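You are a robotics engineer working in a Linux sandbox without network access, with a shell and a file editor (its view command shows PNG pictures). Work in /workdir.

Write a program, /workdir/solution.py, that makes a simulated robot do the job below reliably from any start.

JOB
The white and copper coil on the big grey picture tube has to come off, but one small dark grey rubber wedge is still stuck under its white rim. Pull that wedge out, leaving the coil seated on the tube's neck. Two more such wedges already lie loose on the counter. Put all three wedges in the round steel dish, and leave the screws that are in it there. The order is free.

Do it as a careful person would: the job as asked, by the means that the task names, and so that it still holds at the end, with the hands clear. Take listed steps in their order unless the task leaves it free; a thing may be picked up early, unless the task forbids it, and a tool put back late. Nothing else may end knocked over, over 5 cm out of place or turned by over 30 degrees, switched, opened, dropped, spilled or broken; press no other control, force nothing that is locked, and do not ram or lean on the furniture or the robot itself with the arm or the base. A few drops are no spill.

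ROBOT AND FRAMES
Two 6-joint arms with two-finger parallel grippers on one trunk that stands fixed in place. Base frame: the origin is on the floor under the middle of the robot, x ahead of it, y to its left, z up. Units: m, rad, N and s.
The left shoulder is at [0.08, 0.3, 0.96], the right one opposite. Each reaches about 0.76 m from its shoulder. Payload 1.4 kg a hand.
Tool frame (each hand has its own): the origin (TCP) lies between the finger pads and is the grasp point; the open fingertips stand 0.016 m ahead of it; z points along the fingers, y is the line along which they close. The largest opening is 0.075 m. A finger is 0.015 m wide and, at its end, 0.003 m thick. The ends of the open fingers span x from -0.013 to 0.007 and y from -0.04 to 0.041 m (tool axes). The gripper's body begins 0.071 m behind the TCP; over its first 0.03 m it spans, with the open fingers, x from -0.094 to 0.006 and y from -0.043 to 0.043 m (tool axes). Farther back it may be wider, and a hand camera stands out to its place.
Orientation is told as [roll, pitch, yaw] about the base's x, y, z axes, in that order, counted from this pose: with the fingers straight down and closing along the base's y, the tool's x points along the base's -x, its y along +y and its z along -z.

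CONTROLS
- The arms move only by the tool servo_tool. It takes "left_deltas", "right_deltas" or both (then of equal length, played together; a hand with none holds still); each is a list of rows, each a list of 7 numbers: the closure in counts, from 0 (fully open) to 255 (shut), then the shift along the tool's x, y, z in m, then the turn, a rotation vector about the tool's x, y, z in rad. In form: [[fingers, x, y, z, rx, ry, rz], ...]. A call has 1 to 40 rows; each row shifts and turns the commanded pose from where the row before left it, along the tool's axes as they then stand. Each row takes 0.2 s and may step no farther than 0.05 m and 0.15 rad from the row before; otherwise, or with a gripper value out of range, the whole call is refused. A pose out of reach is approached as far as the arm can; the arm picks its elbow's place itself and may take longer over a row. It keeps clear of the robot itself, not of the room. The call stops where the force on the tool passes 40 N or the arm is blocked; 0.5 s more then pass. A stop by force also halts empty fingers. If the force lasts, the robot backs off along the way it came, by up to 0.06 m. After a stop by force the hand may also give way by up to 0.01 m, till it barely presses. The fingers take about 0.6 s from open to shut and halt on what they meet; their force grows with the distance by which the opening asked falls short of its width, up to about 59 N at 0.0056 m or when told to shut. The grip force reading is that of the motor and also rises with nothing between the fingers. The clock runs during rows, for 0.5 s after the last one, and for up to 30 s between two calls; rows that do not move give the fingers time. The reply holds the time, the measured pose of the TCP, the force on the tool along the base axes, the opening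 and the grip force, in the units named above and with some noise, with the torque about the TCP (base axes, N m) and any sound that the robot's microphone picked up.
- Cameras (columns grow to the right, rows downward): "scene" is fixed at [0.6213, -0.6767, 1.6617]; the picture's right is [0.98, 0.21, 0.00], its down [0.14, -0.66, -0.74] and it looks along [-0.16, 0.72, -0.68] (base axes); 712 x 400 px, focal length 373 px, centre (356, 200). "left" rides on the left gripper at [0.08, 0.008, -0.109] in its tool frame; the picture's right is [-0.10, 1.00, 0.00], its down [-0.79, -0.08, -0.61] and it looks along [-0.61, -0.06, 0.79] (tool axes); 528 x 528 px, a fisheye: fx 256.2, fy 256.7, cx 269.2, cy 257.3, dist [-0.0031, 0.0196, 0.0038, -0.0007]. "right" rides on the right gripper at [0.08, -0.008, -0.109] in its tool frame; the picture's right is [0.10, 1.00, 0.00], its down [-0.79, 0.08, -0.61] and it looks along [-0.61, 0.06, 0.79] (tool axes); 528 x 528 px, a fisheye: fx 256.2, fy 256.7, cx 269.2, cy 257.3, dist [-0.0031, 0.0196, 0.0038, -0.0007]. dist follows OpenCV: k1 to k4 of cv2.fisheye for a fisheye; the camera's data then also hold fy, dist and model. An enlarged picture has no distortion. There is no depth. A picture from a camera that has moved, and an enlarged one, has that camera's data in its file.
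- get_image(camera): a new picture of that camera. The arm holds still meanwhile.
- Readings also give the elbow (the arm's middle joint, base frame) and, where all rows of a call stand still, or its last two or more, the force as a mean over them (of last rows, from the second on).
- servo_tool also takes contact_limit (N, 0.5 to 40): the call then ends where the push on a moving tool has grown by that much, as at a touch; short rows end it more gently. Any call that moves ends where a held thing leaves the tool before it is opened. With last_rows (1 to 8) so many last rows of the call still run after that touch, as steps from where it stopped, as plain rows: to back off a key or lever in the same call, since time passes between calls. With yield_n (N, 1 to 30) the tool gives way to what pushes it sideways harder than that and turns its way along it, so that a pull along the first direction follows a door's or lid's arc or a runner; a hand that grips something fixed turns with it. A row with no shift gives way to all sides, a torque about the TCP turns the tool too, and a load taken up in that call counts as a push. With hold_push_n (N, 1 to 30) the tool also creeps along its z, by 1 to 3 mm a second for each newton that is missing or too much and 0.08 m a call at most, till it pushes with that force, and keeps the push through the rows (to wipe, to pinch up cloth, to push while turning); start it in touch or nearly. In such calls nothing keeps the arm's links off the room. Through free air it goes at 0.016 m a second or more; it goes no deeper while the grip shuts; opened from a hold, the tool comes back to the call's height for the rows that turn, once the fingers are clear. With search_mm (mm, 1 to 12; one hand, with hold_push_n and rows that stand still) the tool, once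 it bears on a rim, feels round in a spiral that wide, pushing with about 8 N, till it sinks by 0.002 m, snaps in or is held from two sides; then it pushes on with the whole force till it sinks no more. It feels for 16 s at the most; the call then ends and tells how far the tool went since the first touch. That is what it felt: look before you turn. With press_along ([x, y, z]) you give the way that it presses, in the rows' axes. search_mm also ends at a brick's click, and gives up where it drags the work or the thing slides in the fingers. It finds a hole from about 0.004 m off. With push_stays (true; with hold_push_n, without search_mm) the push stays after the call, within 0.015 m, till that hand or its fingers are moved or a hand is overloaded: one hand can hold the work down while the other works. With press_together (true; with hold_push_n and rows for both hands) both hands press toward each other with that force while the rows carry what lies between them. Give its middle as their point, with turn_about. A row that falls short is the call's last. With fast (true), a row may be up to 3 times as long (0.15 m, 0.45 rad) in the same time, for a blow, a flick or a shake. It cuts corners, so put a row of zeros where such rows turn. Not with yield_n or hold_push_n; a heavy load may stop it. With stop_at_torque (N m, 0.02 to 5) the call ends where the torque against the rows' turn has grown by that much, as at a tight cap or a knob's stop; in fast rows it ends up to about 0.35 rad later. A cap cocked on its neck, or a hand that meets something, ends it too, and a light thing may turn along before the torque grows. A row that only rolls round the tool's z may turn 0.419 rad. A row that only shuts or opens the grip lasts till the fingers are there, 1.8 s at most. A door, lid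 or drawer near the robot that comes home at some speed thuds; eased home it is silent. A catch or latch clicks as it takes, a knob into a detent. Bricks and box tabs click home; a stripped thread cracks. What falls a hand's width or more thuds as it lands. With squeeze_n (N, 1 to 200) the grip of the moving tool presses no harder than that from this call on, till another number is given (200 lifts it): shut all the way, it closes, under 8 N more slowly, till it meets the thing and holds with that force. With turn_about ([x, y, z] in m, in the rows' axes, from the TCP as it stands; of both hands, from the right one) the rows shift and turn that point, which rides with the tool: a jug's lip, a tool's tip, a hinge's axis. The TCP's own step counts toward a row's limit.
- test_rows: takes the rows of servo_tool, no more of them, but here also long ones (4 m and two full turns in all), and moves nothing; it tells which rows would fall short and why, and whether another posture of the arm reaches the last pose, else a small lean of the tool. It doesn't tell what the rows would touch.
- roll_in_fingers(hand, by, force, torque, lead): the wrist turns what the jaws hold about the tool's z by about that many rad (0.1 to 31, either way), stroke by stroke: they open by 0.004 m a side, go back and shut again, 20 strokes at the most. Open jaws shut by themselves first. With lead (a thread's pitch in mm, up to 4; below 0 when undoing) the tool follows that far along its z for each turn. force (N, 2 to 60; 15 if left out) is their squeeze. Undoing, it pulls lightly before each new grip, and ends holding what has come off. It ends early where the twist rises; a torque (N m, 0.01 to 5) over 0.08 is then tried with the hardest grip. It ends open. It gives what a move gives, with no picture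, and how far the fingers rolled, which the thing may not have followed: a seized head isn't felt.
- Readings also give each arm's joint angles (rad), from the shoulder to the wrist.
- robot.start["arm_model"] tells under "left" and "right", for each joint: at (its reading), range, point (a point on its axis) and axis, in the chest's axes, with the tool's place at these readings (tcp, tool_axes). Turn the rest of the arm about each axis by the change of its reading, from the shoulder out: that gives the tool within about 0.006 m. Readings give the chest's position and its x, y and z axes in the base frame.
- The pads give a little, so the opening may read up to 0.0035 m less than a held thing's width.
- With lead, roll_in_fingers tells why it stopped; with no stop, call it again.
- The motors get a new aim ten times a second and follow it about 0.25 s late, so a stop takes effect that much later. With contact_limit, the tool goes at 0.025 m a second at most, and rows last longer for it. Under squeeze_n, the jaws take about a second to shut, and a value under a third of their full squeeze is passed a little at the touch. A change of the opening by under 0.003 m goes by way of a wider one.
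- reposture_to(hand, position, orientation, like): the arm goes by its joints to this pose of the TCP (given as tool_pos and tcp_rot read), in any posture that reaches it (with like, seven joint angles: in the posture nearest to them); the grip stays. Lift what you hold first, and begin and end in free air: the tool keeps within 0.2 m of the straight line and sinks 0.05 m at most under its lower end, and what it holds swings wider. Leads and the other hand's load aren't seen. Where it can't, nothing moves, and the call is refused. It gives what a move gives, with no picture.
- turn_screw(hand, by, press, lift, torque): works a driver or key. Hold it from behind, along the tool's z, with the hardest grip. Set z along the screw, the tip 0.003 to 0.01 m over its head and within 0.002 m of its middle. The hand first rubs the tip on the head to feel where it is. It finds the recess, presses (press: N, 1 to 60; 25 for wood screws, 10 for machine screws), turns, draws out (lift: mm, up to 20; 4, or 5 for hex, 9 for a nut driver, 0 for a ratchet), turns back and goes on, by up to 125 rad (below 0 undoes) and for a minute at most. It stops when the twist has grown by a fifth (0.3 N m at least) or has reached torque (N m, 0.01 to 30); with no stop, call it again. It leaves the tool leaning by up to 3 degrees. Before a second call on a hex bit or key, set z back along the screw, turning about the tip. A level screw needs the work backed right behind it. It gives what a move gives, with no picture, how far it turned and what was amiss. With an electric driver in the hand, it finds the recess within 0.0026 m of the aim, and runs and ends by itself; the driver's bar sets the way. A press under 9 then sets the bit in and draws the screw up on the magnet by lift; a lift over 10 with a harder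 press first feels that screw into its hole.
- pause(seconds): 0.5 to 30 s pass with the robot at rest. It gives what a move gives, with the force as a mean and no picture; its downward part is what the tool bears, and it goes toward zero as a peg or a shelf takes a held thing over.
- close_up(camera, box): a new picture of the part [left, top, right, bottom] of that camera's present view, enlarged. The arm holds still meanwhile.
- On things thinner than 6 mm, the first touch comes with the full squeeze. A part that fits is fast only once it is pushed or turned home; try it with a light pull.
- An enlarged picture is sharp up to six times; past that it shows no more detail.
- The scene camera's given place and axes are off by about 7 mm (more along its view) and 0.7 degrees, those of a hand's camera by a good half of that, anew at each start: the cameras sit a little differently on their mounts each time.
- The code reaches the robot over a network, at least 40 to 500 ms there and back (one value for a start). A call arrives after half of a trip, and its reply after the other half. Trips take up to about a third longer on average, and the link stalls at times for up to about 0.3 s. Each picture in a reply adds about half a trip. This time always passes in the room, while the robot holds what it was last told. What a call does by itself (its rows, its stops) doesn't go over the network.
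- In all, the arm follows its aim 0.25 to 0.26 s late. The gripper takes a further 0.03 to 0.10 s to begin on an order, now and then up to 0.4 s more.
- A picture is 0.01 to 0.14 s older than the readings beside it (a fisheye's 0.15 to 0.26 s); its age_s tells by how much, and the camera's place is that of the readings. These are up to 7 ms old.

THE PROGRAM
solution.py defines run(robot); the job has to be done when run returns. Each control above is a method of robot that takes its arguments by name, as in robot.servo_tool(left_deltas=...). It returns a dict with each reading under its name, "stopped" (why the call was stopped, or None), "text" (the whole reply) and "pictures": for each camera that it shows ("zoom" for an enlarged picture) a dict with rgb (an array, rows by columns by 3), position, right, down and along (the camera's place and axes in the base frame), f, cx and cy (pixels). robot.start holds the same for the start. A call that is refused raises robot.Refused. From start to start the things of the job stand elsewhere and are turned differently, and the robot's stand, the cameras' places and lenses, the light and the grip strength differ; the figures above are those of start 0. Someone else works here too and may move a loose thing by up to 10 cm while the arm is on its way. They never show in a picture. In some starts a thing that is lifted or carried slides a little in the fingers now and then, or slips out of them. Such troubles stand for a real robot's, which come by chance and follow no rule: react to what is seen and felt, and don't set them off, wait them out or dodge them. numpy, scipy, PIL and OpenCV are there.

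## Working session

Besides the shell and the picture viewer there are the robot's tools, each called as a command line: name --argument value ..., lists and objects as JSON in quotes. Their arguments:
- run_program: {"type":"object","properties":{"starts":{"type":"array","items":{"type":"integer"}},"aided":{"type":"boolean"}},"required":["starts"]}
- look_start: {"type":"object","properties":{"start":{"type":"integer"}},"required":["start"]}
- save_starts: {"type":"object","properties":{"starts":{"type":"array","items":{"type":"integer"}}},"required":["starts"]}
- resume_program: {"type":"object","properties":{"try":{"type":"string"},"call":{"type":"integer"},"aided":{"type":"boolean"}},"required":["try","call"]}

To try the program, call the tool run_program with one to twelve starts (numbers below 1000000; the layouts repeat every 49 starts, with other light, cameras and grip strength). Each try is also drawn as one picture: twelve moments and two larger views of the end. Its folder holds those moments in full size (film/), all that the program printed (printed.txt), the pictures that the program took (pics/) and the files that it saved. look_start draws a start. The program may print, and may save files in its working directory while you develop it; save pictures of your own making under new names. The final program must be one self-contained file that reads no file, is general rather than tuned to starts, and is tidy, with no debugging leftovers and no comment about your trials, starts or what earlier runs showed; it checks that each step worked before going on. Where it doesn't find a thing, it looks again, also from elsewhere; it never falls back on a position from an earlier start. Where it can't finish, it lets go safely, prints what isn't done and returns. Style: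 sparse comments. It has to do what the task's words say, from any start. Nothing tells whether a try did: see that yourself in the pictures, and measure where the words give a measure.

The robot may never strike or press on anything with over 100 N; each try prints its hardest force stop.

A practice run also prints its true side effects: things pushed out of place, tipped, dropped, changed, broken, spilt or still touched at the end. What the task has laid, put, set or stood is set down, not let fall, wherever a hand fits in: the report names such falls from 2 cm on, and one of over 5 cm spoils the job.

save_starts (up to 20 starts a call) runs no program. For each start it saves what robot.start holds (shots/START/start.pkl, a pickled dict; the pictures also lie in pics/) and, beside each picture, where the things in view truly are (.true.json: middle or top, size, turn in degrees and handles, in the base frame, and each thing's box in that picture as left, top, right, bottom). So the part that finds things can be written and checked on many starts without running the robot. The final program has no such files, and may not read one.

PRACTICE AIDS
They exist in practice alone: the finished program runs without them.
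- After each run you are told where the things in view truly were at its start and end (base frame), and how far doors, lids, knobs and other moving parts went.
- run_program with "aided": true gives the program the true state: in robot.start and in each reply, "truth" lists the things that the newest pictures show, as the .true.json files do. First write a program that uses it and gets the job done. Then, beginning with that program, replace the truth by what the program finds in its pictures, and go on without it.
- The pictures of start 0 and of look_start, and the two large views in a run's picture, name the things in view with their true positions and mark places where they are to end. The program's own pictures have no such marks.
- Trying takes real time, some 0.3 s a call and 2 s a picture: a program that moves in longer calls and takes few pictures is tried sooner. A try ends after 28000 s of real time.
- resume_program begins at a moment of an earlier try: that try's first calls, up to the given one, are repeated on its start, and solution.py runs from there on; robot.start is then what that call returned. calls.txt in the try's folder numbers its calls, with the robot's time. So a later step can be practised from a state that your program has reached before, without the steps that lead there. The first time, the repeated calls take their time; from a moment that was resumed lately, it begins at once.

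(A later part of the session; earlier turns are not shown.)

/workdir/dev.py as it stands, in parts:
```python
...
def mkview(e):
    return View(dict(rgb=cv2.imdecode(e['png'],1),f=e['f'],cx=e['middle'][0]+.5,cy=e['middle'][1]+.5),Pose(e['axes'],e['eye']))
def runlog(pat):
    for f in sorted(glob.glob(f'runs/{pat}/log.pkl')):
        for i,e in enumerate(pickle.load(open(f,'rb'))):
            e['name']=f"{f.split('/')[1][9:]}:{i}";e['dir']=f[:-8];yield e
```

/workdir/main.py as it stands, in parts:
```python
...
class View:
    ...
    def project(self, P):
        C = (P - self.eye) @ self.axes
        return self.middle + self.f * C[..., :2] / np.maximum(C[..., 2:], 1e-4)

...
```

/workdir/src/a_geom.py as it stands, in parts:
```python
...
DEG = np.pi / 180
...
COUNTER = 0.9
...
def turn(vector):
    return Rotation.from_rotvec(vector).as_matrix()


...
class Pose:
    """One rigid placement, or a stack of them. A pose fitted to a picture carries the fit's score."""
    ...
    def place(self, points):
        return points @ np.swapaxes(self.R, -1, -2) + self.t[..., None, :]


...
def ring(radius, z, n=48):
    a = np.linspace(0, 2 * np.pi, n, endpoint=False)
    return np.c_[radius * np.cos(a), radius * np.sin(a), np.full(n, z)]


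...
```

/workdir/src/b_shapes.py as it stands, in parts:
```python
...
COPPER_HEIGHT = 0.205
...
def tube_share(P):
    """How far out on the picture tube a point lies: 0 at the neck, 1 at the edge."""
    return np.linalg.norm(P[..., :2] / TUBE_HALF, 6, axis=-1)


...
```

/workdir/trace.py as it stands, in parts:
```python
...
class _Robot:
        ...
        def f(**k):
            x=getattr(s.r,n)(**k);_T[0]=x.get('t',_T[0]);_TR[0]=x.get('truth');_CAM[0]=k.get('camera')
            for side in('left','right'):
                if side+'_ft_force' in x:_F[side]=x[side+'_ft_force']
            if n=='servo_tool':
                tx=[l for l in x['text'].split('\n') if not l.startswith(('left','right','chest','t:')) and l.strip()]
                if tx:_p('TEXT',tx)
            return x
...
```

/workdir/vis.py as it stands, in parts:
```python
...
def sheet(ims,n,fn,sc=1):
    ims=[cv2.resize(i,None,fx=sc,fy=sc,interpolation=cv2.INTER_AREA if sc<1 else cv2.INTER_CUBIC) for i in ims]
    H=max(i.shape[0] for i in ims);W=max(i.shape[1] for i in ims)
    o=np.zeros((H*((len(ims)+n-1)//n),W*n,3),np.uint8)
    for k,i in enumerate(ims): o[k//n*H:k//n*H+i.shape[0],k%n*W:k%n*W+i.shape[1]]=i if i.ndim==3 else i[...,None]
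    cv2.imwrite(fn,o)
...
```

```bash
cd /workdir && cat src/g_find.py src/h_job.py; cat trace.py; cat ed.py; cat dev.py
```

```text
# ---------------------------------------------------------------- finding things

SURE, LIKELY = 0.42, 0.3
AREAS = [np.array([0.62, y, COUNTER]) for y in (0, -0.33, 0.33)]


def scatter(middle, radius, step):
    axis = np.arange(-(radius // step), radius // step + 1) * step
    return np.array([middle + (x, y, 0) for x, y in product(axis, axis) if np.hypot(x, y) <= radius])


def distinct(fits, least, apart):
    kept = []
    for fit in sorted(fits, key=lambda fit: -fit.score):
        if fit.score > least and all(norm(fit.t - other.t) > apart for other in kept):
            kept.append(fit)
    return kept


def upright(view, points):
    return [Pose(turn(Z * bearing(view.eye - P)), P) for P in points]


def at_height(view, fit, height):
    return Pose(fit.R, view.on_plane(view.project(fit.t), height), fit.score)


def see_round(eye, shape, near, spread=0.05):
    middle = Z * shape.points[:, 2].max() / 2
    view = eye.look(near + middle, norm(shape.points - middle).max() + 0.6 * spread)
    fit, = upright(view, [near])
    for doubt in (1, 0.4):
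        guesses = [Pose(turn((i * X + j * Y) * doubt * DEG) @ fit.R, fit.t) for i, j in product((-3, 0, 3), repeat=2)]
        fit = match(view, shape, guesses, spread * doubt, (3, 3, 0.01), 1 + doubt * np.linspace(-0.09, 0.09, 7))[0]
    return fit


def find_round(eye, shape, areas):
    """Sightings of an upright round thing anywhere in these areas of the counter."""
    for middle in areas:
        view = eye.look(middle, 0.3)
        spots = scatter(middle, 0.23, 0.055)
        fits = match(view, shape, upright(view, spots[view.shows(spots)]), 0.04, (4, 4, 0.01), tries=20)
        for rough in distinct(fits, 0.2, 0.08)[:2]:
            fit = see_round(eye, shape, rough.t)
            if fit.score > 0.36 and abs(fit.t[2] - COUNTER) < 0.06:
                yield fit


def see_screws(view, dish):
    floor = dish + Z * FLOOR_HEIGHT
    fits = match(view, SCREW, upright(view, scatter(floor, 0.055, 0.013)), 0.008, (0.1, 0.1, 0.01), (1,), 30)
    return distinct([at_height(view, fit, floor[2]) for fit in fits], LIKELY, 0.016)


def find_tube(eyes):
    """The tube's pose that puts copper where its coil is and dark glass all over its back."""
    views = [eye.look(np.array([0.72, 0.5 * eye.pose.t[1], COUNTER + 0.1]), 0.5) for eye in eyes]
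    rim = ring(1, 0, 40)
    back = np.vstack([rim * share / tube_share(rim)[:, None] + Z * (TUBE_SHOULDER + TUBE_DOME * (1 - share ** 2) - 0.015)
                      for share in (0.8, 0.97)])
    coil = np.vstack([ring(r, COPPER_HEIGHT + z, 8) for r in (0.015, 0.04) for z in (-0.01, 0.01)])
    maps = []
    for view in views:
        red, green, blue = np.moveaxis(view.smooth + 10, -1, 0)
        copper = ((red / green - 1.25) * 3).clip(0, 1) * (green > 1.15 * blue)
        glass = (red < 1.15 * blue) * ((170 - green) / 50).clip(0, 1)
        maps += [(view, coil, cv2.GaussianBlur(copper, (0, 0), 3)), (view, back, cv2.GaussianBlur(glass, (0, 0), 2))]

    def tube(x, y, yaw):
        return Pose(turn(outer(yaw, Z)), np.stack(np.broadcast_arrays(x, y, COUNTER), -1))

    def cost(*choice):
        return -np.mean([sample(image, view.project(tube(*choice).place(P))).mean(-1) for view, P, image in maps], 0)

    best = cheapest(cost, (0.55, 0.92), (-0.5, 0.5), (-2, 2))
    return Pose(tube(*best).R, tube(*best).t, -cost(*best[:, None])[0])


def find_stuck(eye, tube):
    """Sightings of a wedge that sticks out from under the coil's rim on the camera's side."""
    view = eye.look(tube.t + Z * STUCK_HEIGHT, 0.13)
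    turns = turn(Z * (bearing(view.eye - tube.t) + np.arange(-80, 81, 5)[:, None] * DEG))
    guesses = [Pose(R @ turn(Y * STUCK_SLOPE), tube.t + R @ (STUCK_RADIUS, 0, STUCK_HEIGHT)) for R in turns]
    for rough in distinct(match(view, STUCK_WEDGE, guesses, 0.02, (3, 3, 10), tries=20), 0.2, 0.03)[:3]:
        view = eye.look(rough.t, 0.04)
        fit = match(view, STUCK_WEDGE, turned(rough, (-8, 0, 8)), 0.01, (3, 3, 10))[0]
        wedge = at_height(view, fit, COUNTER + STUCK_HEIGHT)
        if fit.score > LIKELY and norm(coil_foot(wedge) - tube.t) < 0.04:
            yield wedge


def coil_foot(stuck):
    return flat(stuck.t) - STUCK_RADIUS * unit(flat(stuck.R @ X)) + Z * COUNTER


def turned(pose, angles, axis=Z):
    return [Pose(turn(axis * angle * DEG) @ pose.R, pose.t) for angle in angles]


def see_wedges(view, bench, spots, spread):
    """Wedges that lie near these spots in any way, each set down on the ground along its line of sight."""
    found = []
    for spot in bench.under(spots):
        slope = bench.slope(spot)
        guesses = [guess for rest in RESTS for guess in turned(
            Pose(slope @ rest, spot + Z * (abs(rest[2]) @ WEDGE_HALF)), range(0, 360, 10), slope @ Z)]
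        fit = match(view, WEDGE, guesses, spread, (3, 3, 10), (1,), 8)[0]
        up = fit.R.T @ slope @ Z
        axis = abs(up).argmax()
        line = view.eye + (fit.t - view.eye) * np.linspace(0.88, 1.12, 300)[:, None]
        t = line[abs(line[:, 2] - bench.ground(line) - WEDGE_HALF[axis]).argmin()]
        found.append(Pose(turn(np.cross(fit.R[:, axis] * np.sign(up[axis]), slope @ Z)) @ fit.R, t, fit.score))
    return distinct(found, LIKELY, 0.018)


def dark_spots(view, bench, middle):
    """Small dark things on the open ground round this point, darkest first."""
    axis = np.arange(-0.25, 0.25, 0.0025)
    P = bench.under(middle + np.dstack(np.meshgrid(axis, axis, 0))) + Z * WEDGE_HALF[2]
    light = sample(view.smooth, view.project(P)).max(-1) + 10
    around = cv2.morphologyEx(light, cv2.MORPH_CLOSE, cv2.getStructuringElement(cv2.MORPH_ELLIPSE, (23, 23)))
    darkness = cv2.GaussianBlur(1 - light / around, (0, 0), 3)
    peaks = (darkness > 0.25) & (darkness == cv2.dilate(darkness, np.ones((13, 13))))
    spots = P[peaks][np.argsort(-darkness[peaks])]
    in_the_open = (bench.room(spots) > 0) & (bench.from_dish(spots) > RIM_RADIUS)
    spots = spots[view.shows(spots) & in_the_open & (abs(spots - middle).max(1) < 0.235)]
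    return [spot for spot in spots if unit(view.eye - spot) @ bench.slope(spot) @ Z > 0.3]


# ---------------------------------------------------------------- the job

WEDGES = 3
ATTEMPTS = 18
HOVER, PRESS = 0.055, 0.012
# Where the left hand waits and looks (x, y, z, yaw, tilt); the right one mirrors it.
LOOKOUTS = [(0.38, 0.25, 1.22, -8, 46), (0.46, 0.33, 1.25, -15, 55), (0.48, 0.2, 1.3, 0, 62)]


class Job:
    def __init__(self, robot):
        self.arms = [Arm(robot, "right"), Arm(robot, "left")]
        self.eyes = [*self.arms, Eye(robot, "scene")]
        self.bench = Bench()
        self.setbacks = self.placed = 0
        self.freed = False
        self.lost_at = []

    # ---- moving

    def raise_arms(self):
        for arm in self.arms:
            arm.move(Pose(facing(0, 15 * DEG), np.array([0.33, 0.3 * arm.side, 1.03])))
            arm.move(self.lookout(arm))

    def lookout(self, arm):
        x, y, z, yaw, tilt = LOOKOUTS[self.setbacks % len(LOOKOUTS)]
        return Pose(facing(yaw * arm.side * DEG, tilt * DEG), np.array([x, y * arm.side, z]))

    def travel(self, arm, goal):
        """Go to the goal by the lowest route that keeps clear of everything."""
        balls = arm.balls(max(arm.gap, arm.opening))
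        start, goal = arm.pose, arm.eased(goal)

        def route(rises):
            return [arm.eased(end.shifted(Z * rise)) for end, rise in zip((start, goal), rises) if rise] + [goal]

        def cost(rises):
            stops = route(rises)
            path = arm.sweep([start, *stops])
            lack = (0.03 - self.bench.clearance(path, balls)[1:]).clip(0) / 0.01
            return sum(rises) + 3 * lack ** 3 @ norm(np.diff(path.t, axis=0)) + 1000 * sum(map(arm.strain, stops))

        for stop in route(min(product((0, 0.03, 0.06, 0.1, 0.15), repeat=2), key=cost)):
            arm.move(stop)

    def retire(self, arm):
        if norm(arm.pose.t - self.lookout(arm).t) > 0.06:
            arm.opening = WIDE_OPEN
            self.travel(arm, self.lookout(arm))

    def touch_down(self, arm, goal, look, tolerance):
        """Come down on the goal, looking on the way, till the hand bears lightly on the ground."""
        trim = np.zeros(3)
        for _ in range(3):
            arm.move(goal.shifted(trim + Z * 0.03), step=0.01)
            look()
            lag = flat(arm.aim.at(PAD) - arm.reading.at(PAD))
            arm.move(goal.shifted(trim + 0.6 * lag - Z * PRESS), step=0.008)
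            look()
            miss = arm.pose.at(PAD) - goal.at(PAD)
            if max(norm(flat(miss)) - 0.002, miss[2]) < tolerance:
                return
            trim = trim - 0.7 * miss.clip(-0.01, 0.01)
        raise Trouble("the hand did not come down where it should")

    def lift(self, arm, by=HOVER):
        arm.move(arm.pose.shifted(Z * by), step=0.012)

    # ---- looking

    def see_dish(self, eye, doubt=0.04):
        """Set the eye right by the dish, or the dish's place by the eye; tells whether the dish was in sight."""
        bench = self.bench
        fit = None if bench.dish is None else see_round(eye, DISH, bench.dish, 0.06)
        if not fit or fit.score < SURE:
            fit = next((fit for fit in find_round(eye, DISH, AREAS)
                        if fit.score > SURE and see_screws(eye.look(fit.t, 0.07), fit.t)), None)
        if fit:
            bench.dish = eye.anchor(fit, fit.t, 0) if bench.dish is None else eye.anchor(fit, bench.dish, doubt)
        return bool(fit)

    def inspect_dish(self, arm):
        bench = self.bench
        self.travel(arm, pads_at(facing(bearing(bench.dish - arm.base), 35 * DEG), bench.dish + Z * 0.125))
        if not self.see_dish(arm):
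            raise Trouble("the dish is not in sight")
        view = arm.look(bench.dish + Z * 0.02, 0.075)
        bench.screws = see_screws(view, bench.dish)
        found = see_wedges(view, bench, bench.dish + ring(0.036, 0, 8), 0.02)
        bench.stowed = [wedge for wedge in found if bench.from_dish(wedge.t) < FLOOR_RADIUS]

    def get_bearings(self):
        """Set both arms right by the dish, from near and from afar, and find what stands in their way."""
        bench = self.bench
        for arm in self.arms:
            arm.calibrate()
            if not self.see_dish(arm, doubt=0.08):
                raise Trouble("the dish is not in sight")
            self.inspect_dish(arm)
            self.retire(arm)
            self.see_dish(arm, doubt=0.08)
        tube = find_tube(self.arms)
        if tube.score < SURE:
            raise Trouble("the picture tube is not in sight")
        bench.tube = tube
        for arm, area in zip(self.arms, AREAS[1:]):
            for mug in find_round(arm, MUG, [area]):
                bench.posts += [(mug.t, 0.044, 0.08), (mug.t - 0.05 * X, 0.025, 0.08)]
            bench.posts += [(bottle.t, 0.034, 0.216) for bottle in find_round(arm, BOTTLE, [area])]

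    def ready_eyes(self, eyes):
        return (eye for eye in eyes if self.see_dish(eye))

    def seek_stuck(self):
        bench = self.bench
        eyes = self.ready_eyes(sorted(self.eyes, key=lambda eye: norm(eye.pose.t - bench.tube.t)))
        bench.stuck = next((wedge for eye in eyes for wedge in find_stuck(eye, bench.tube)), None)

    def seek_loose(self):
        bench = self.bench
        bench.loose = []
        wanted = WEDGES - min(self.placed, len(bench.stowed)) - bool(bench.stuck)
        for eye in self.ready_eyes(self.eyes if wanted > 0 else []):
            for spot in self.likely_spots(eye):
                found = see_wedges(eye.look(spot, 0.05), bench, spot[None], 0.03)
                found = [wedge for wedge in found if bench.from_dish(wedge.t) > FLOOR_RADIUS]
                bench.loose = distinct(bench.loose + found, SURE, 0.02)
                if len(bench.loose) >= wanted:
                    return

    def likely_spots(self, eye):
        on_tube = []
        for middle in AREAS:
            spots = dark_spots(eye.look(middle, 0.25), self.bench, middle)
            spots = [spot for spot in spots if min(norm(spot - arm.base) for arm in self.arms) < 0.78]
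            on_tube += [spot for spot in spots if spot[2] > COUNTER + TUBE_SHOULDER][:2]
            yield from [spot for spot in spots if spot[2] < COUNTER + TUBE_SHOULDER][:3 + self.setbacks]
        if self.setbacks:
            yield from [*on_tube, *self.lost_at]

    def see_again(self, arm, wedge, doubt=0.012):
        """Set the arm right by a wedge that should still lie where it was seen."""
        shape = STUCK_WEDGE if wedge is self.bench.stuck else WEDGE
        view = arm.look(wedge.t, 0.03 + doubt)
        guesses = [guess for by in ring(0.6 * doubt, 0, 5) for guess in turned(wedge.shifted(by), (-8, 0, 8))]
        for fit in match(view, shape, guesses, doubt, (3, 3, 10), tries=8):
            if fit.score > LIKELY and norm(fit.t - wedge.t) < doubt + 0.01:
                arm.offset = arm.offset + wedge.t - fit.t
                return
        raise Trouble("the wedge is no longer where it was seen")

    def see_dish_again(self, arm):
        dish = self.bench.dish
        if arm.pose.at(arm.mount.t)[2] > COUNTER + RIM_HEIGHT + 0.025:
            fit = match(arm.look(dish + Z * 0.03, 0.1), DISH, [Pose(LEVEL, dish)], 0.01, (1, 1, 0.01), (0.96, 1, 1.04))[0]
            if fit.score > LIKELY and norm(fit.t - dish) < 0.015:
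                arm.offset = arm.offset + dish - fit.t

    # ---- handling

    def plan(self, arm, wedge):
        plans = [plan_grasp(self.bench, arm, wedge)]
        if wedge is not self.bench.stuck:
            if plans[0].cost > 4:
                plans.append(plan_grasp(self.bench, arm, wedge, lengthwise=True))
            if min(plan.cost for plan in plans) > 8:
                plans.append(plan_nudge(self.bench, arm, wedge))
        return min(plans, key=lambda plan: plan.cost)

    def hover(self, plan, wedge):
        if plan.room < -0.003 or plan.arm.strain(plan.goal) > 0:
            raise Trouble("the hand cannot get at a wedge")
        plan.arm.opening = plan.opening
        self.travel(plan.arm, plan.goal.shifted(Z * HOVER))
        self.see_again(plan.arm, wedge, doubt=0.022)

    def pull_out(self, arm, wedge):
        start, way = arm.reading, wedge.R @ X
        arm.play([start])
        for _ in range(8):
            arm.play([arm.aim.shifted(way * 0.004 * k) for k in (1, 2, 3)])
            if (arm.reading.at(PAD) - start.at(PAD)) @ way > 0.028:
                return
        raise Trouble("the wedge did not come out")

    def fetch(self, wedge):
        bench = self.bench
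        near = min(self.arms, key=lambda arm: norm(wedge.t - arm.base))
        arms = [arm for arm in self.arms if arm is near or norm(wedge.t - arm.base) < 0.66]
        plan = min((self.plan(arm, wedge) for arm in arms), key=lambda plan: plan.cost)
        arm = plan.arm
        self.hover(plan, wedge)
        if arm.strain(plan.goal, 0.08) > 0:
            plan = self.plan(arm, wedge)
            self.hover(plan, wedge)
        if plan.stroke is not None:
            arm.move(plan.goal.shifted(-Z * PRESS), step=0.008)
            arm.move(plan.goal.shifted(plan.stroke - Z * PRESS), step=0.006)
            self.lift(arm)
            return
        self.touch_down(arm, plan.goal, lambda: self.see_again(arm, wedge), 0.004)
        held = arm.pose.inverse() @ wedge
        side = held.R[:, abs(held.R[1]).argmax()]
        squaring = turn(np.cross(side * np.sign(side[1]), Y))
        arm.grip(0)
        if wedge is bench.stuck and arm.gap > EMPTY:
            self.pull_out(arm, wedge)
            self.freed, bench.stuck = arm.gap > EMPTY, None
        arm.held = Pose(squaring @ held.R, (PAD + squaring @ (held.t - PAD)) * [1, 0, 1])
        bench.loose = [other for other in bench.loose if other is not wedge]
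        self.lift(arm, 0.035)

    def stow(self, arm):
        bench = self.bench
        for _ in range(3):
            dish, plan = bench.dish, plan_placing(bench, arm)
            self.travel(arm, plan.goal.shifted(Z * HOVER))
            if not self.see_dish(arm) or bench.dish is not dish:
                self.inspect_dish(arm)
            elif arm.strain(plan.goal, 0.05) == 0:
                break
        else:
            raise Trouble("the wedge could not be brought over the dish")
        self.touch_down(arm, plan.goal, lambda: self.see_dish_again(arm), 0.012)
        arm.grip(plan.opening)
        arm.held = None
        self.placed += 1
        self.lift(arm)
        self.inspect_dish(arm)

    def step(self):
        """Do the next piece of the job; tells whether all is done."""
        bench = self.bench
        for arm in self.arms:
            if arm.held:
                self.stow(arm)
        for arm in self.arms:
            self.retire(arm)
        if not bench.tube:
            self.get_bearings()
        if not self.freed:
            self.seek_stuck()
        if not bench.stuck or self.setbacks:
            self.seek_loose()
        wedges = [wedge for wedge in [bench.stuck, *bench.loose] if wedge]
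        if wedges:
            self.fetch(wedges[self.setbacks % len(wedges)])
        elif len(bench.stowed) < WEDGES:
            self.inspect_dish(self.arms[self.setbacks % 2])
            raise Trouble("a wedge is not in sight")
        return not wedges

    def recover(self):
        self.setbacks += 1
        for arm in self.arms:
            pads = arm.pose.at(PAD)
            if arm.held and arm.gap < EMPTY:
                arm.held, self.lost_at = None, self.bench.under(scatter(pads, 0.05, 0.045))
            if not arm.held:
                arm.grip(max(arm.opening, min(arm.gap + 0.009, WIDE_OPEN)))
            if self.bench.tube and pads[2] < self.bench.ground(pads) + 0.04:
                self.lift(arm)


def run(robot):
    job = Job(robot)
    job.raise_arms()
    for _ in range(ATTEMPTS):
        try:
            if job.step():
                print("All three wedges are in the dish.")
                return
        except Trouble as trouble:
            print(f"Setback: {trouble}.")
            job.recover()
            if job.setbacks > 3: return

# ======== development tracing
import warnings;warnings.simplefilter('ignore',UserWarning)
import time as _time, pickle as _pickle, sys as _sys
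np.set_printoptions(precision=3,suppress=True,linewidth=200)
_G=globals();_depth=[0];_T=[0.0];_LOG=[];_OUT=open('trace.txt','w')
def _p(*a): print('%5.1f'%_T[0],'  '*_depth[0],*a,file=_OUT,flush=True)
def _ang(R):
    e=Rotation.from_matrix(R@DOWN.T).as_euler('ZXY')/DEG;return np.round([e[0],-e[2],e[1]])
def _s(x):
    if isinstance(x,Pose):
        e=Rotation.from_matrix(x.R).as_euler('ZYX')/DEG;return '<%s %s %.2f>'%(x.t,e.round(),x.score)
    if isinstance(x,Plan): return 'plan(%s cost %.1f pad %s %s open %.0f room %.1f el %.2f %s)'%(x.arm.name,x.cost,x.goal.at(PAD),_ang(x.goal.R),x.opening/MM,x.room/MM,x.arm.joints(x.goal)[2],x.stroke)
    if isinstance(x,Eye): return x.name
    if isinstance(x,Shape): return [k for k,v in _G.items() if v is x][0]
    if isinstance(x,(list,tuple)): return '['+' '.join(map(_s,x[:6]))+']'
    if isinstance(x,np.ndarray): return str(x).replace('\n','') if x.size<20 else str(x[:6]).replace('\n','')
    if isinstance(x,(float,int,bool,str)) or x is None: return str(x)
    return ''
def _wrap(owner,name,pre=False,post=None):
    f=_G[name] if owner is None else getattr(owner,name)
    def g(*a,**k):
        if pre: _p(name,*[_s(x) for x in a]);_depth[0]+=1
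        try: r=f(*a,**k)
        except Trouble as e:
            if not hasattr(e,'told'): _p('TROUBLE',name,e);e.told=1
            raise
        finally:
            if pre:_depth[0]-=1
        if post: _p(name,post(r,*a))
        elif not pre: _p(name,*[_s(x) for x in a if isinstance(x,(Eye,Shape))],'->',_s(r))
        return r
    if owner is None:_G[name]=g
    else: setattr(owner,name,g)
for _n in 'see_round see_screws find_tube see_wedges dark_spots plan_grasp plan_nudge plan_placing'.split(): _wrap(None,_n)
for _n in 'get_bearings seek_stuck seek_loose inspect_dish fetch stow pull_out touch_down'.split(): _wrap(Job,_n,True)
_wrap(Job,'see_dish_again',post=lambda r,j,a:'%.2f offset %s'%(_LOG[-1]['fits'][0][3],(a.offset/MM).round()))
_wrap(Job,'see_again',post=lambda r,j,a,w,*x:'%.2f offset %s pad-w %s'%(_LOG[-1]['fits'][0][3],(a.offset/MM).round(),(w.inverse().at(a.pose.at(PAD))/MM).round()))
_wrap(Eye,'anchor',post=lambda r,e,f,*a:'%s %.2f twist %s offset %s'%(e.name,f.score,(rotvec(e.twist)/DEG).round(1),(e.offset/MM).round()))
_wrap(Arm,'play',post=lambda r,a,*x:'%s pad %s %s lag %s F %s gap %.1f'%(a.name,a.pose.at(PAD),_ang(a.pose.R),((a.aim.at(PAD)-a.reading.at(PAD))/MM).round(),_F[a.name],a.gap/MM))
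_F={};_match=match
def match(view,shape,guesses,*a,**k):
    r=_match(view,shape,guesses,*a,**k);_LOG[view.n]['fits'].append((_s(shape),r[0].R,r[0].t,r[0].score));_LOG[view.n]['who']=_sys._getframe(1).f_code.co_name
    return r
_vi=View.__init__
def _init(view,*a):
    _vi(view,*a);view.n=len(_LOG);_LOG.append(dict(t=_T[0],png=cv2.imencode('.jpg',view.rgb.astype(np.uint8),[1,97])[1],f=view.f,middle=view.middle,eye=view.eye,axes=view.axes,fits=[],truth=_TR[0],who=[n for n in (_sys._getframe(i).f_code.co_name for i in(2,3)) if n[0]!='<'][0],cam=_CAM[0]))
View.__init__=_init
_TR=[None];_CAM=['']
class _Robot:
    def __init__(s,r): s.r=r;s.start=r.start;s.Refused=r.Refused
    def __getattr__(s,n):
        def f(**k):
            x=getattr(s.r,n)(**k);_T[0]=x.get('t',_T[0]);_TR[0]=x.get('truth');_CAM[0]=k.get('camera')
            for side in('left','right'):
                if side+'_ft_force' in x:_F[side]=x[side+'_ft_force']
            if n=='servo_tool':
                tx=[l for l in x['text'].split('\n') if not l.startswith(('left','right','chest','t:')) and l.strip()]
                if tx:_p('TEXT',tx)
            return x
        return f
_run=run
def run(robot):
    t0=_time.process_time()
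    try:_run(_Robot(robot))
    finally:_pickle.dump(_LOG,open('log.pkl','wb'));print('t',_T[0],'pics',len(_LOG),'cpu',round(_time.process_time()-t0))
def sub(f,*pairs):
    import glob
    f,=glob.glob('/workdir/src/'+f+'*') if len(f)==1 else [f]
    s=open(f).read()
    for a,b in zip(pairs[::2],pairs[1::2]):
        if isinstance(a,tuple):
            i=s.index(a[0]);j=s.index(a[1],i+1) if a[1] else len(s);s=s[:i]+b+s[j:]
        else:
            assert a in s,(f,a);s=s.replace(a,b)
    open(f,'w').write(s)
import pickle,glob,time,sys
from main import *
import main
from vis import sheet
np.set_printoptions(precision=4,suppress=True,linewidth=200)
def logs(tags,pat='00[78]*'):
    for f in sorted(glob.glob(f'runs/{pat}/log.pkl')):
        for i,e in enumerate(pickle.load(open(f,'rb'))):
            if e['tag'] in tags: e['name']=f"{f.split('/')[1][9:]}:{i}"; yield e
def things(e,n): return [t for t in e['truth'] if t['name']==n]
def true_wedge(w):
    R=turn(Z*w['yaw']*DEG)@turn(Y*w['tilt']*DEG); return Pose(R,np.array(w['centre']))
def draw(v,shape,fit,size=None,txt='',gam=1,im=None):
    if im is None: im=(255*(v.rgb[...,::-1]/255)**gam).astype(np.uint8).copy()
    uv=v.outline(shape,fit.R,fit.t)[1]
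    for u in uv:
        if abs(u).max()<1e4: cv2.circle(im,tuple(np.round(u*16).astype(int)),12,(0,0,255),-1,cv2.LINE_AA,4)
    if size: im=cv2.getRectSubPix(im,size,tuple(((uv.max(0)+uv.min(0))/2).round()))
    cv2.putText(im,txt,(3,14),0,.45,(0,255,255),1)
    return im
def hand_error(e,fit,true):
    E=true.R@fit.R.T
    return rotvec(E)/DEG,(true.t+E@(e['p']-fit.t)-e['p'])/MM
def mkview(e):
    return View(dict(rgb=cv2.imdecode(e['png'],1),f=e['f'],cx=e['middle'][0]+.5,cy=e['middle'][1]+.5),Pose(e['axes'],e['eye']))
def runlog(pat):
    for f in sorted(glob.glob(f'runs/{pat}/log.pkl')):
        for i,e in enumerate(pickle.load(open(f,'rb'))):
            e['name']=f"{f.split('/')[1][9:]}:{i}";e['dir']=f[:-8];yield e
```

```bash
cd /workdir && cat s8.py; cat sv.py; cat vis.py; ls runs | tail -12; python -c "
from dev import *
for e in runlog('017_start0'): print(e['name'],e['who'],e['cam'],round(e['t']),[(f[0],round(f[3],2)) for f in e['fits']][:3])
" | head -50
```

```text
from dev import *
ims=[]
for e in runlog('017*'):
    if e['who']=='find_tube':
        view=mkview(e);red, green, blue = np.moveaxis(view.smooth + 10, -1, 0)
        copper = ((red / green - 1.25) * 3).clip(0, 1) * (green > 1.15 * blue)
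        glass = (red < 1.15 * blue) * ((170 - green) / 50).clip(0, 1)
        ims+=[view.rgb[::-1,::-1,::-1].astype(np.uint8),(np.dstack([glass,glass,copper])*255).astype(np.uint8)[::-1,::-1]]
sheet(ims,4,'v/a.png',.6)
# sv.py pat who tmin tmax minscore [n] [scale]
from dev import *
pat,who=sys.argv[1:3];t0,t1,ms=map(float,sys.argv[3:6]);n=int(sys.argv[6]) if len(sys.argv)>6 else 24;sc=float(sys.argv[7]) if len(sys.argv)>7 else .5
ims=[]
for e in runlog(pat):
    if (who=='all' or e['who'] in who.split(',')) and t0<=e['t']<=t1:
        F=[f for f in e['fits'] if f[3]>=ms]
        if not F: continue
        v=mkview(e);im=None
        for s,R,t,score in F: im=draw(v,getattr(main,s),Pose(R,t),None,'',.7,im)
        if e['cam']!='scene': im=im[::-1,::-1]
        im=cv2.resize(im,(int(528*sc),)*2,interpolation=cv2.INTER_AREA)
        cv2.putText(im,f"{e['name']} {e['cam'][0]} t{e['t']:.0f} {e['who'][-6:]} {max(f[3] for f in F):.2f}",(3,14),0,.45,(0,255,255),1);ims.append(im)
print(len(ims));sheet(ims[:n],int(3.1/sc),'v/a.png')
import numpy as np,cv2,pickle
from kin2 import *
np.set_printoptions(precision=4,suppress=True,linewidth=200)
def camR(p): return np.array([p['right'],p['down'],p['along']]).T
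def projc(p,X):
    X=np.atleast_2d(X)
    if p.get('model')=='fisheye':
        r=np.hypot(X[:,0],X[:,1])+1e-12;t=np.arctan2(r,X[:,2]);k=p['dist']
        td=t*(1+k[0]*t**2+k[1]*t**4+k[2]*t**6+k[3]*t**8)
        return np.c_[p['cx']+p['f']*td*X[:,0]/r,p['cy']+p['fy']*td*X[:,1]/r]
    return np.c_[p['cx']+p['f']*X[:,0]/X[:,2],p['cy']+p['f']*X[:,1]/X[:,2]]
def proj(p,P): return projc(p,(np.atleast_2d(P)-p['position'])@camR(p))
def line(im,uv,c,closed=False): cv2.polylines(im,[np.round(np.clip(uv,-3000,3000)*16).astype(np.int32)],closed,c,1,cv2.LINE_AA,4)
def overlay(p,T):
    im=p['rgb'][...,::-1].copy()
    a=np.linspace(0,2*np.pi,60)
    for t in T:
        c=np.array(t['centre'])
        if t['name']=='steel parts dish':
            line(im,proj(p,np.c_[c[0]+.074*np.cos(a),c[1]+.074*np.sin(a),a*0+.942]),(0,255,0))
        if t['name']=='tube screw': line(im,proj(p,[c-[0,0,.011],c+[0,0,.011]]),(0,0,255))
        if t['name']=='rubber wedge':
            R=Rz(np.radians(t['yaw']))@Ry(np.radians(t['tilt']))
            for z in(-1,1): line(im,proj(p,c+(np.array([[1,1,z],[1,-1,z],[-1,-1,z],[-1,1,z]])*t['size']/2)@R.T),(255,0,255),True)
    return im
def sheet(ims,n,fn,sc=1):
    ims=[cv2.resize(i,None,fx=sc,fy=sc,interpolation=cv2.INTER_AREA if sc<1 else cv2.INTER_CUBIC) for i in ims]
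    H=max(i.shape[0] for i in ims);W=max(i.shape[1] for i in ims)
    o=np.zeros((H*((len(ims)+n-1)//n),W*n,3),np.uint8)
    for k,i in enumerate(ims): o[k//n*H:k//n*H+i.shape[0],k%n*W:k%n*W+i.shape[1]]=i if i.ndim==3 else i[...,None]
    cv2.imwrite(fn,o)
if __name__=='__main__':
    L=pickle.load(open('runs/006_start0/log.pkl','rb'))
    T=L[0]['truth']
    ims=[overlay(e['pic'],T) for e in L if e['tag']=='v']
    sheet([ims[i][:340] for i in(0,1,2,3,4,6,7,8,9,12,14,17)],3,'v/a.png')
013_start0
014_start22
014_start31
014_start4
014_start9
015_start0
016_start0
016_start22
017_start0
017_start2
017_start22
017_start5
0:0 calibrate right 15 [('OPEN_FINGERS', np.float64(0.65))]
0:1 find_round right 15 [('DISH', np.float64(0.66))]
0:2 see_round right 15 [('DISH', np.float64(0.68)), ('DISH', np.float64(0.69))]
0:3 see_screws right 15 [('SCREW', np.float64(0.52))]
0:4 see_round right 23 [('DISH', np.float64(0.69)), ('DISH', np.float64(0.69))]
0:5 see_wedges right 23 [('SCREW', np.float64(0.46)), ('WEDGE', np.float64(0.01)), ('WEDGE', np.float64(0.13))]
0:6 see_round right 33 [('DISH', np.float64(0.68)), ('DISH', np.float64(0.67))]
0:7 calibrate left 33 [('OPEN_FINGERS', np.float64(0.69))]
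0:8 see_round left 33 [('DISH', np.float64(0.59)), ('DISH', np.float64(0.6))]
0:9 see_round left 41 [('DISH', np.float64(0.57)), ('DISH', np.float64(0.57))]
0:10 see_wedges left 41 [('SCREW', np.float64(0.47)), ('WEDGE', np.float64(0.18)), ('WEDGE', np.float64(0.08))]
0:11 see_round left 52 [('DISH', np.float64(0.61)), ('DISH', np.float64(0.61))]
0:12 look right 52 []
0:13 look left 52 []
0:14 find_round right 52 [('MUG', np.float64(0.58))]
0:15 see_round right 52 [('MUG', np.float64(0.6)), ('MUG', np.float64(0.6))]
0:16 see_round right 52 [('MUG', np.float64(0.41)), ('MUG', np.float64(0.41))]
0:17 find_round right 52 [('BOTTLE', np.float64(0.48))]
0:18 see_round right 52 [('BOTTLE', np.float64(0.48)), ('BOTTLE', np.float64(0.48))]
0:19 see_round right 52 [('BOTTLE', np.float64(0.39)), ('BOTTLE', np.float64(0.49))]
0:20 find_round left 52 [('MUG', np.float64(0.27))]
0:21 see_round left 52 [('MUG', np.float64(0.19)), ('MUG', np.float64(0.19))]
0:22 see_round left 52 [('MUG', np.float64(0.2)), ('MUG', np.float64(0.19))]
0:23 find_round left 52 [('BOTTLE', np.float64(0.27))]
0:24 see_round left 52 [('BOTTLE', np.float64(0.23)), ('BOTTLE', np.float64(0.24))]
0:25 see_round left 52 [('BOTTLE', np.float64(0.22)), ('BOTTLE', np.float64(0.22))]
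0:26 see_round left 52 [('DISH', np.float64(0.62)), ('DISH', np.float64(0.62))]
0:27 find_stuck left 52 [('STUCK_WEDGE', np.float64(0.51))]
0:28 find_stuck left 52 [('STUCK_WEDGE', np.float64(0.52))]
0:29 see_again left 73 [('STUCK_WEDGE', np.float64(0.52))]
0:30 see_again left 76 [('STUCK_WEDGE', np.float64(0.48))]
0:31 see_again left 80 [('STUCK_WEDGE', np.float64(0.45))]
0:32 see_round left 100 [('DISH', np.float64(0.52)), ('DISH', np.float64(0.51))]
0:33 see_dish_again left 103 [('DISH', np.float64(0.51))]
0:34 see_dish_again left 107 [('DISH', np.float64(0.45))]
0:35 see_round left 114 [('DISH', np.float64(0.53)), ('DISH', np.float64(0.54))]
0:36 see_wedges left 114 [('SCREW', np.float64(0.48)), ('WEDGE', np.float64(0.19)), ('WEDGE', np.float64(0.12))]
0:37 see_round right 125 [('DISH', np.float64(0.68)), ('DISH', np.float64(0.68))]
0:38 look right 125 []
0:39 see_wedges right 125 [('WEDGE', np.float64(0.62))]
0:40 see_wedges right 125 [('WEDGE', np.float64(0.01))]
0:41 see_wedges right 125 [('WEDGE', np.float64(0.26))]
0:42 look right 125 []
0:43 see_wedges right 125 [('WEDGE', np.float64(0.61))]
0:44 see_again right 146 [('WEDGE', np.float64(0.61))]
0:45 see_again right 149 [('WEDGE', np.float64(0.59))]
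0:46 see_again right 153 [('WEDGE', np.float64(0.59))]
0:47 see_round right 173 [('DISH', np.float64(0.59)), ('DISH', np.float64(0.59))]
0:48 see_dish_again right 176 [('DISH', np.float64(0.54))]
0:49 see_dish_again right 179 [('DISH', np.float64(0.4))]
```

```bash
cd /workdir && sed -i "s/if e\['who'\]=='find_tube':/if e['who']=='look' and e['t']<60:/" s8.py && python s8.py
```

```text
(no output)
```

View /workdir/v/a.png

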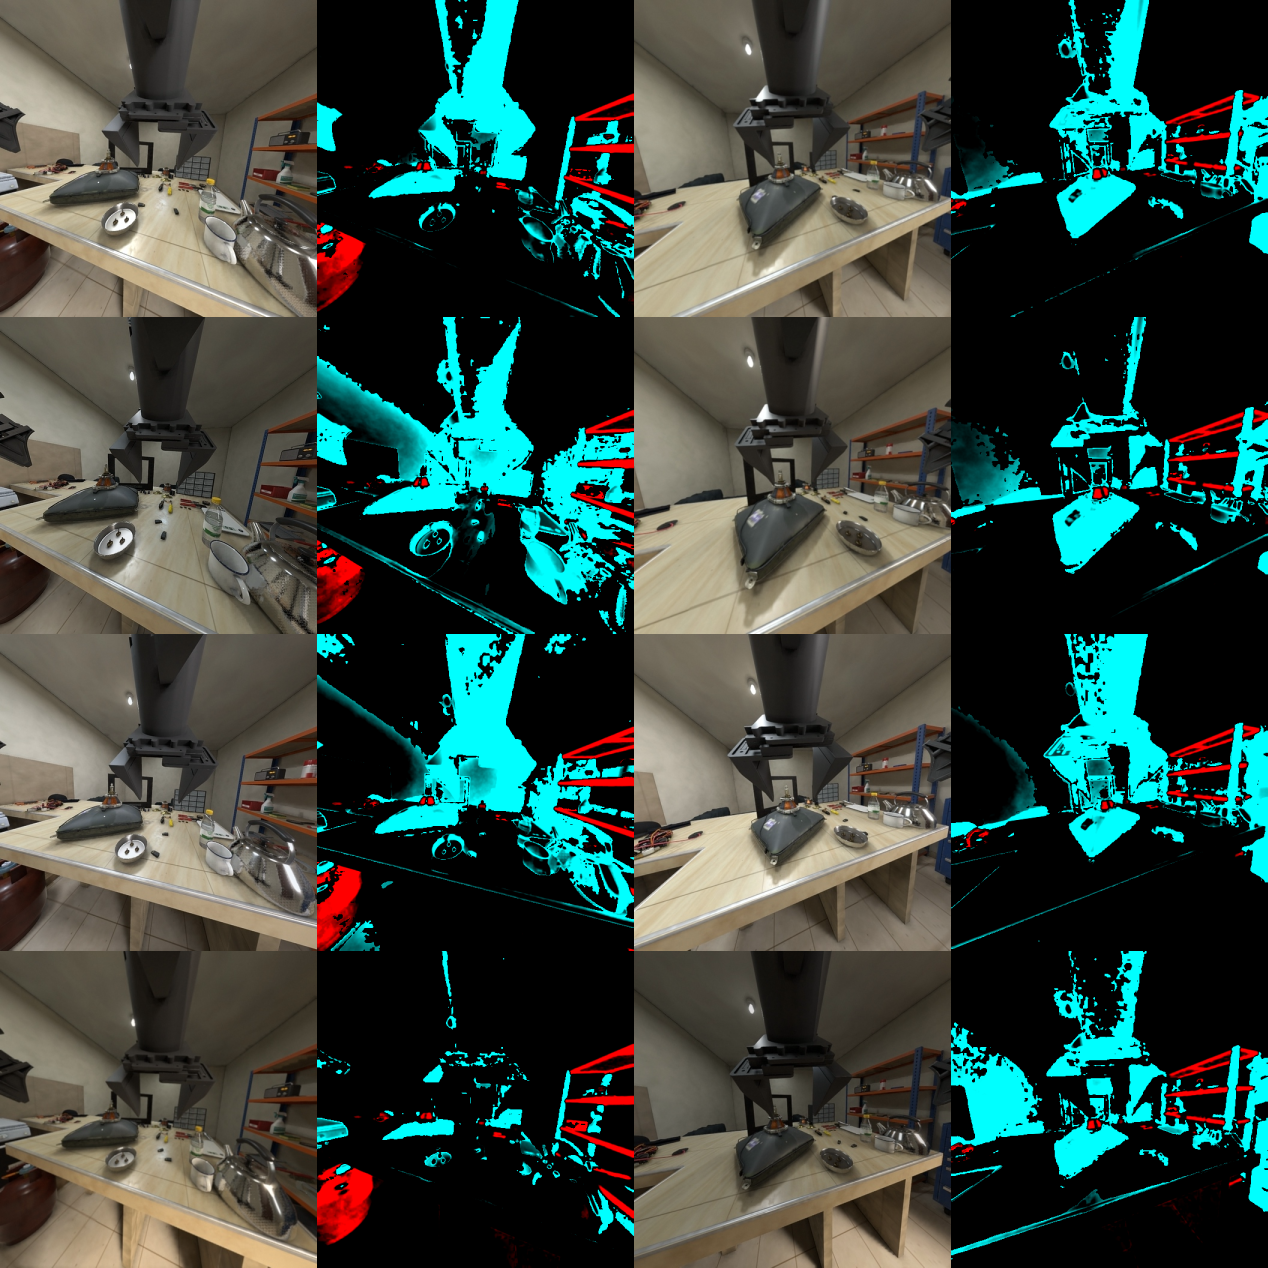

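```bash
cd /workdir && cat > s9.py <<'E'
from dev import *
import json,re
def truth(start):
    T=json.load(open(f'shots/{start%49}/pics/000_scene.true.json'))
    T=T['things'] if isinstance(T,dict) else T
    return T
if __name__=='__main__':
  ims=[]
  for t in truth(0): print(t)
  for e in runlog('017*[025]'):
    if e['who']=='look' and e['t']<60:
        s=int(e['name'].split(':')[0]);d=[t for t in truth(s) if 'dish' in t['name']][0]['centre']
        tube=Pose(turn(Z*-60*DEG),np.array([d[0]+.22,d[1]+.3,COUNTER]))
        view=mkview(e);im=cv2.resize(view.rgb[...,::-1].astype(np.uint8),None,fx=3,fy=3,interpolation=cv2.INTER_CUBIC)
        rim=ring(1,0,60);rim=rim/tube_share(rim)[:,None]
        for P,c in((rim+Z*.07,(0,0,255)),(rim+Z*.02,(0,255,0)),(ring(.04,COPPER_HEIGHT,12),(255,0,0))):
            for u in view.project(tube.place(P)): cv2.circle(im,tuple(((u+.5)*3).astype(int)),1,c,-1)
        c=((view.project(tube.t+Z*.05)+.5)*3)
        ims.append(cv2.getRectSubPix(im,(520,440),(c[0],c[1]-40))[::-1,::-1])
  sheet(ims[:6],3,'v/a.png')
E
python s9.py
```

```text
{'name': 'rubber wedge', 'centre': [0.651, 0.219, 1.05], 'size': [0.042, 0.019, 0.014], 'yaw': -167.0, 'tilt': 17, 'foot_top_z': [1.037, 1.063], 'box': [430, 145, 446, 154]}
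{'name': 'steel parts dish', 'centre': [0.52, -0.06, 0.921], 'size': [0.15, 0.146, 0.042], 'yaw': -90.0, 'tilt': 0, 'foot_top_z': [0.9, 0.942], 'box': [344, 219, 403, 268]}
{'name': 'rubber wedge', 'centre': [0.638, -0.104, 0.907], 'size': [0.042, 0.019, 0.014], 'yaw': 99.0, 'tilt': 0, 'foot_top_z': [0.9, 0.914], 'box': [412, 262, 421, 279]}
{'name': 'rubber wedge', 'centre': [0.654, -0.309, 0.906], 'size': [0.042, 0.019, 0.013], 'yaw': -162.0, 'tilt': 0, 'foot_top_z': [0.9, 0.913], 'box': [403, 346, 424, 358]}
{'name': 'enamel mug', 'centre': [0.52, -0.455, 0.94], 'size': [0.118, 0.086, 0.08], 'yaw': -180.0, 'tilt': 0, 'foot_top_z': [0.9, 0.98], 'handles': [[0.463, -0.455, 0.951]], 'box': [299, 372, 365, 400]}
{'name': 'tube screw', 'centre': [0.52, -0.086, 0.925], 'size': [0.021, 0.021, 0.022], 'yaw': -90.0, 'tilt': 0, 'foot_top_z': [0.914, 0.936], 'box': [367, 249, 375, 257]}
{'name': 'tube screw', 'centre': [0.497, -0.047, 0.925], 'size': [0.021, 0.021, 0.022], 'yaw': -10.0, 'tilt': 0, 'foot_top_z': [0.914, 0.936], 'box': [361, 236, 370, 244]}
{'name': 'tube screw', 'centre': [0.543, -0.047, 0.925], 'size': [0.021, 0.021, 0.022], 'yaw': -50.0, 'tilt': 0, 'foot_top_z': [0.914, 0.936], 'box': [378, 239, 387, 247]}
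{'name': 'water bottle', 'centre': [0.64, -0.455, 1.006], 'size': [0.064, 0.064, 0.213], 'yaw': -90.0, 'tilt': 0, 'foot_top_z': [0.9, 1.113], 'box': [382, 381, 422, 400]}
{'name': 'stove kettle', 'centre': [0.545, -0.605, 1.012], 'size': [0.232, 0.199, 0.224], 'yaw': 180.0, 'tilt': 0, 'foot_top_z': [0.9, 1.124], 'handles': [[0.528, -0.605, 1.111]]}
{'name': 'kettle lid', 'centre': [0.528, -0.605, 1.037], 'size': [0.098, 0.098, 0.037], 'yaw': 180.0, 'tilt': 0, 'foot_top_z': [1.019, 1.056], 'handles': [[0.528, -0.605, 1.052]]}
{'name': 'lid', 'centre': [0.64, -0.455, 1.11], 'size': [0.032, 0.032, 0.013], 'yaw': -90.0, 'tilt': 0, 'foot_top_z': [1.103, 1.116], 'box': [395, 370, 417, 395]}
{'name': 'picture tube', 'centre': [0.766, 0.25, 1.066], 'size': [0.488, 0.431, 0.332], 'yaw': -60.0, 'tilt': 0, 'foot_top_z': [0.9, 1.232], 'box': [380, 87, 568, 252]}
```

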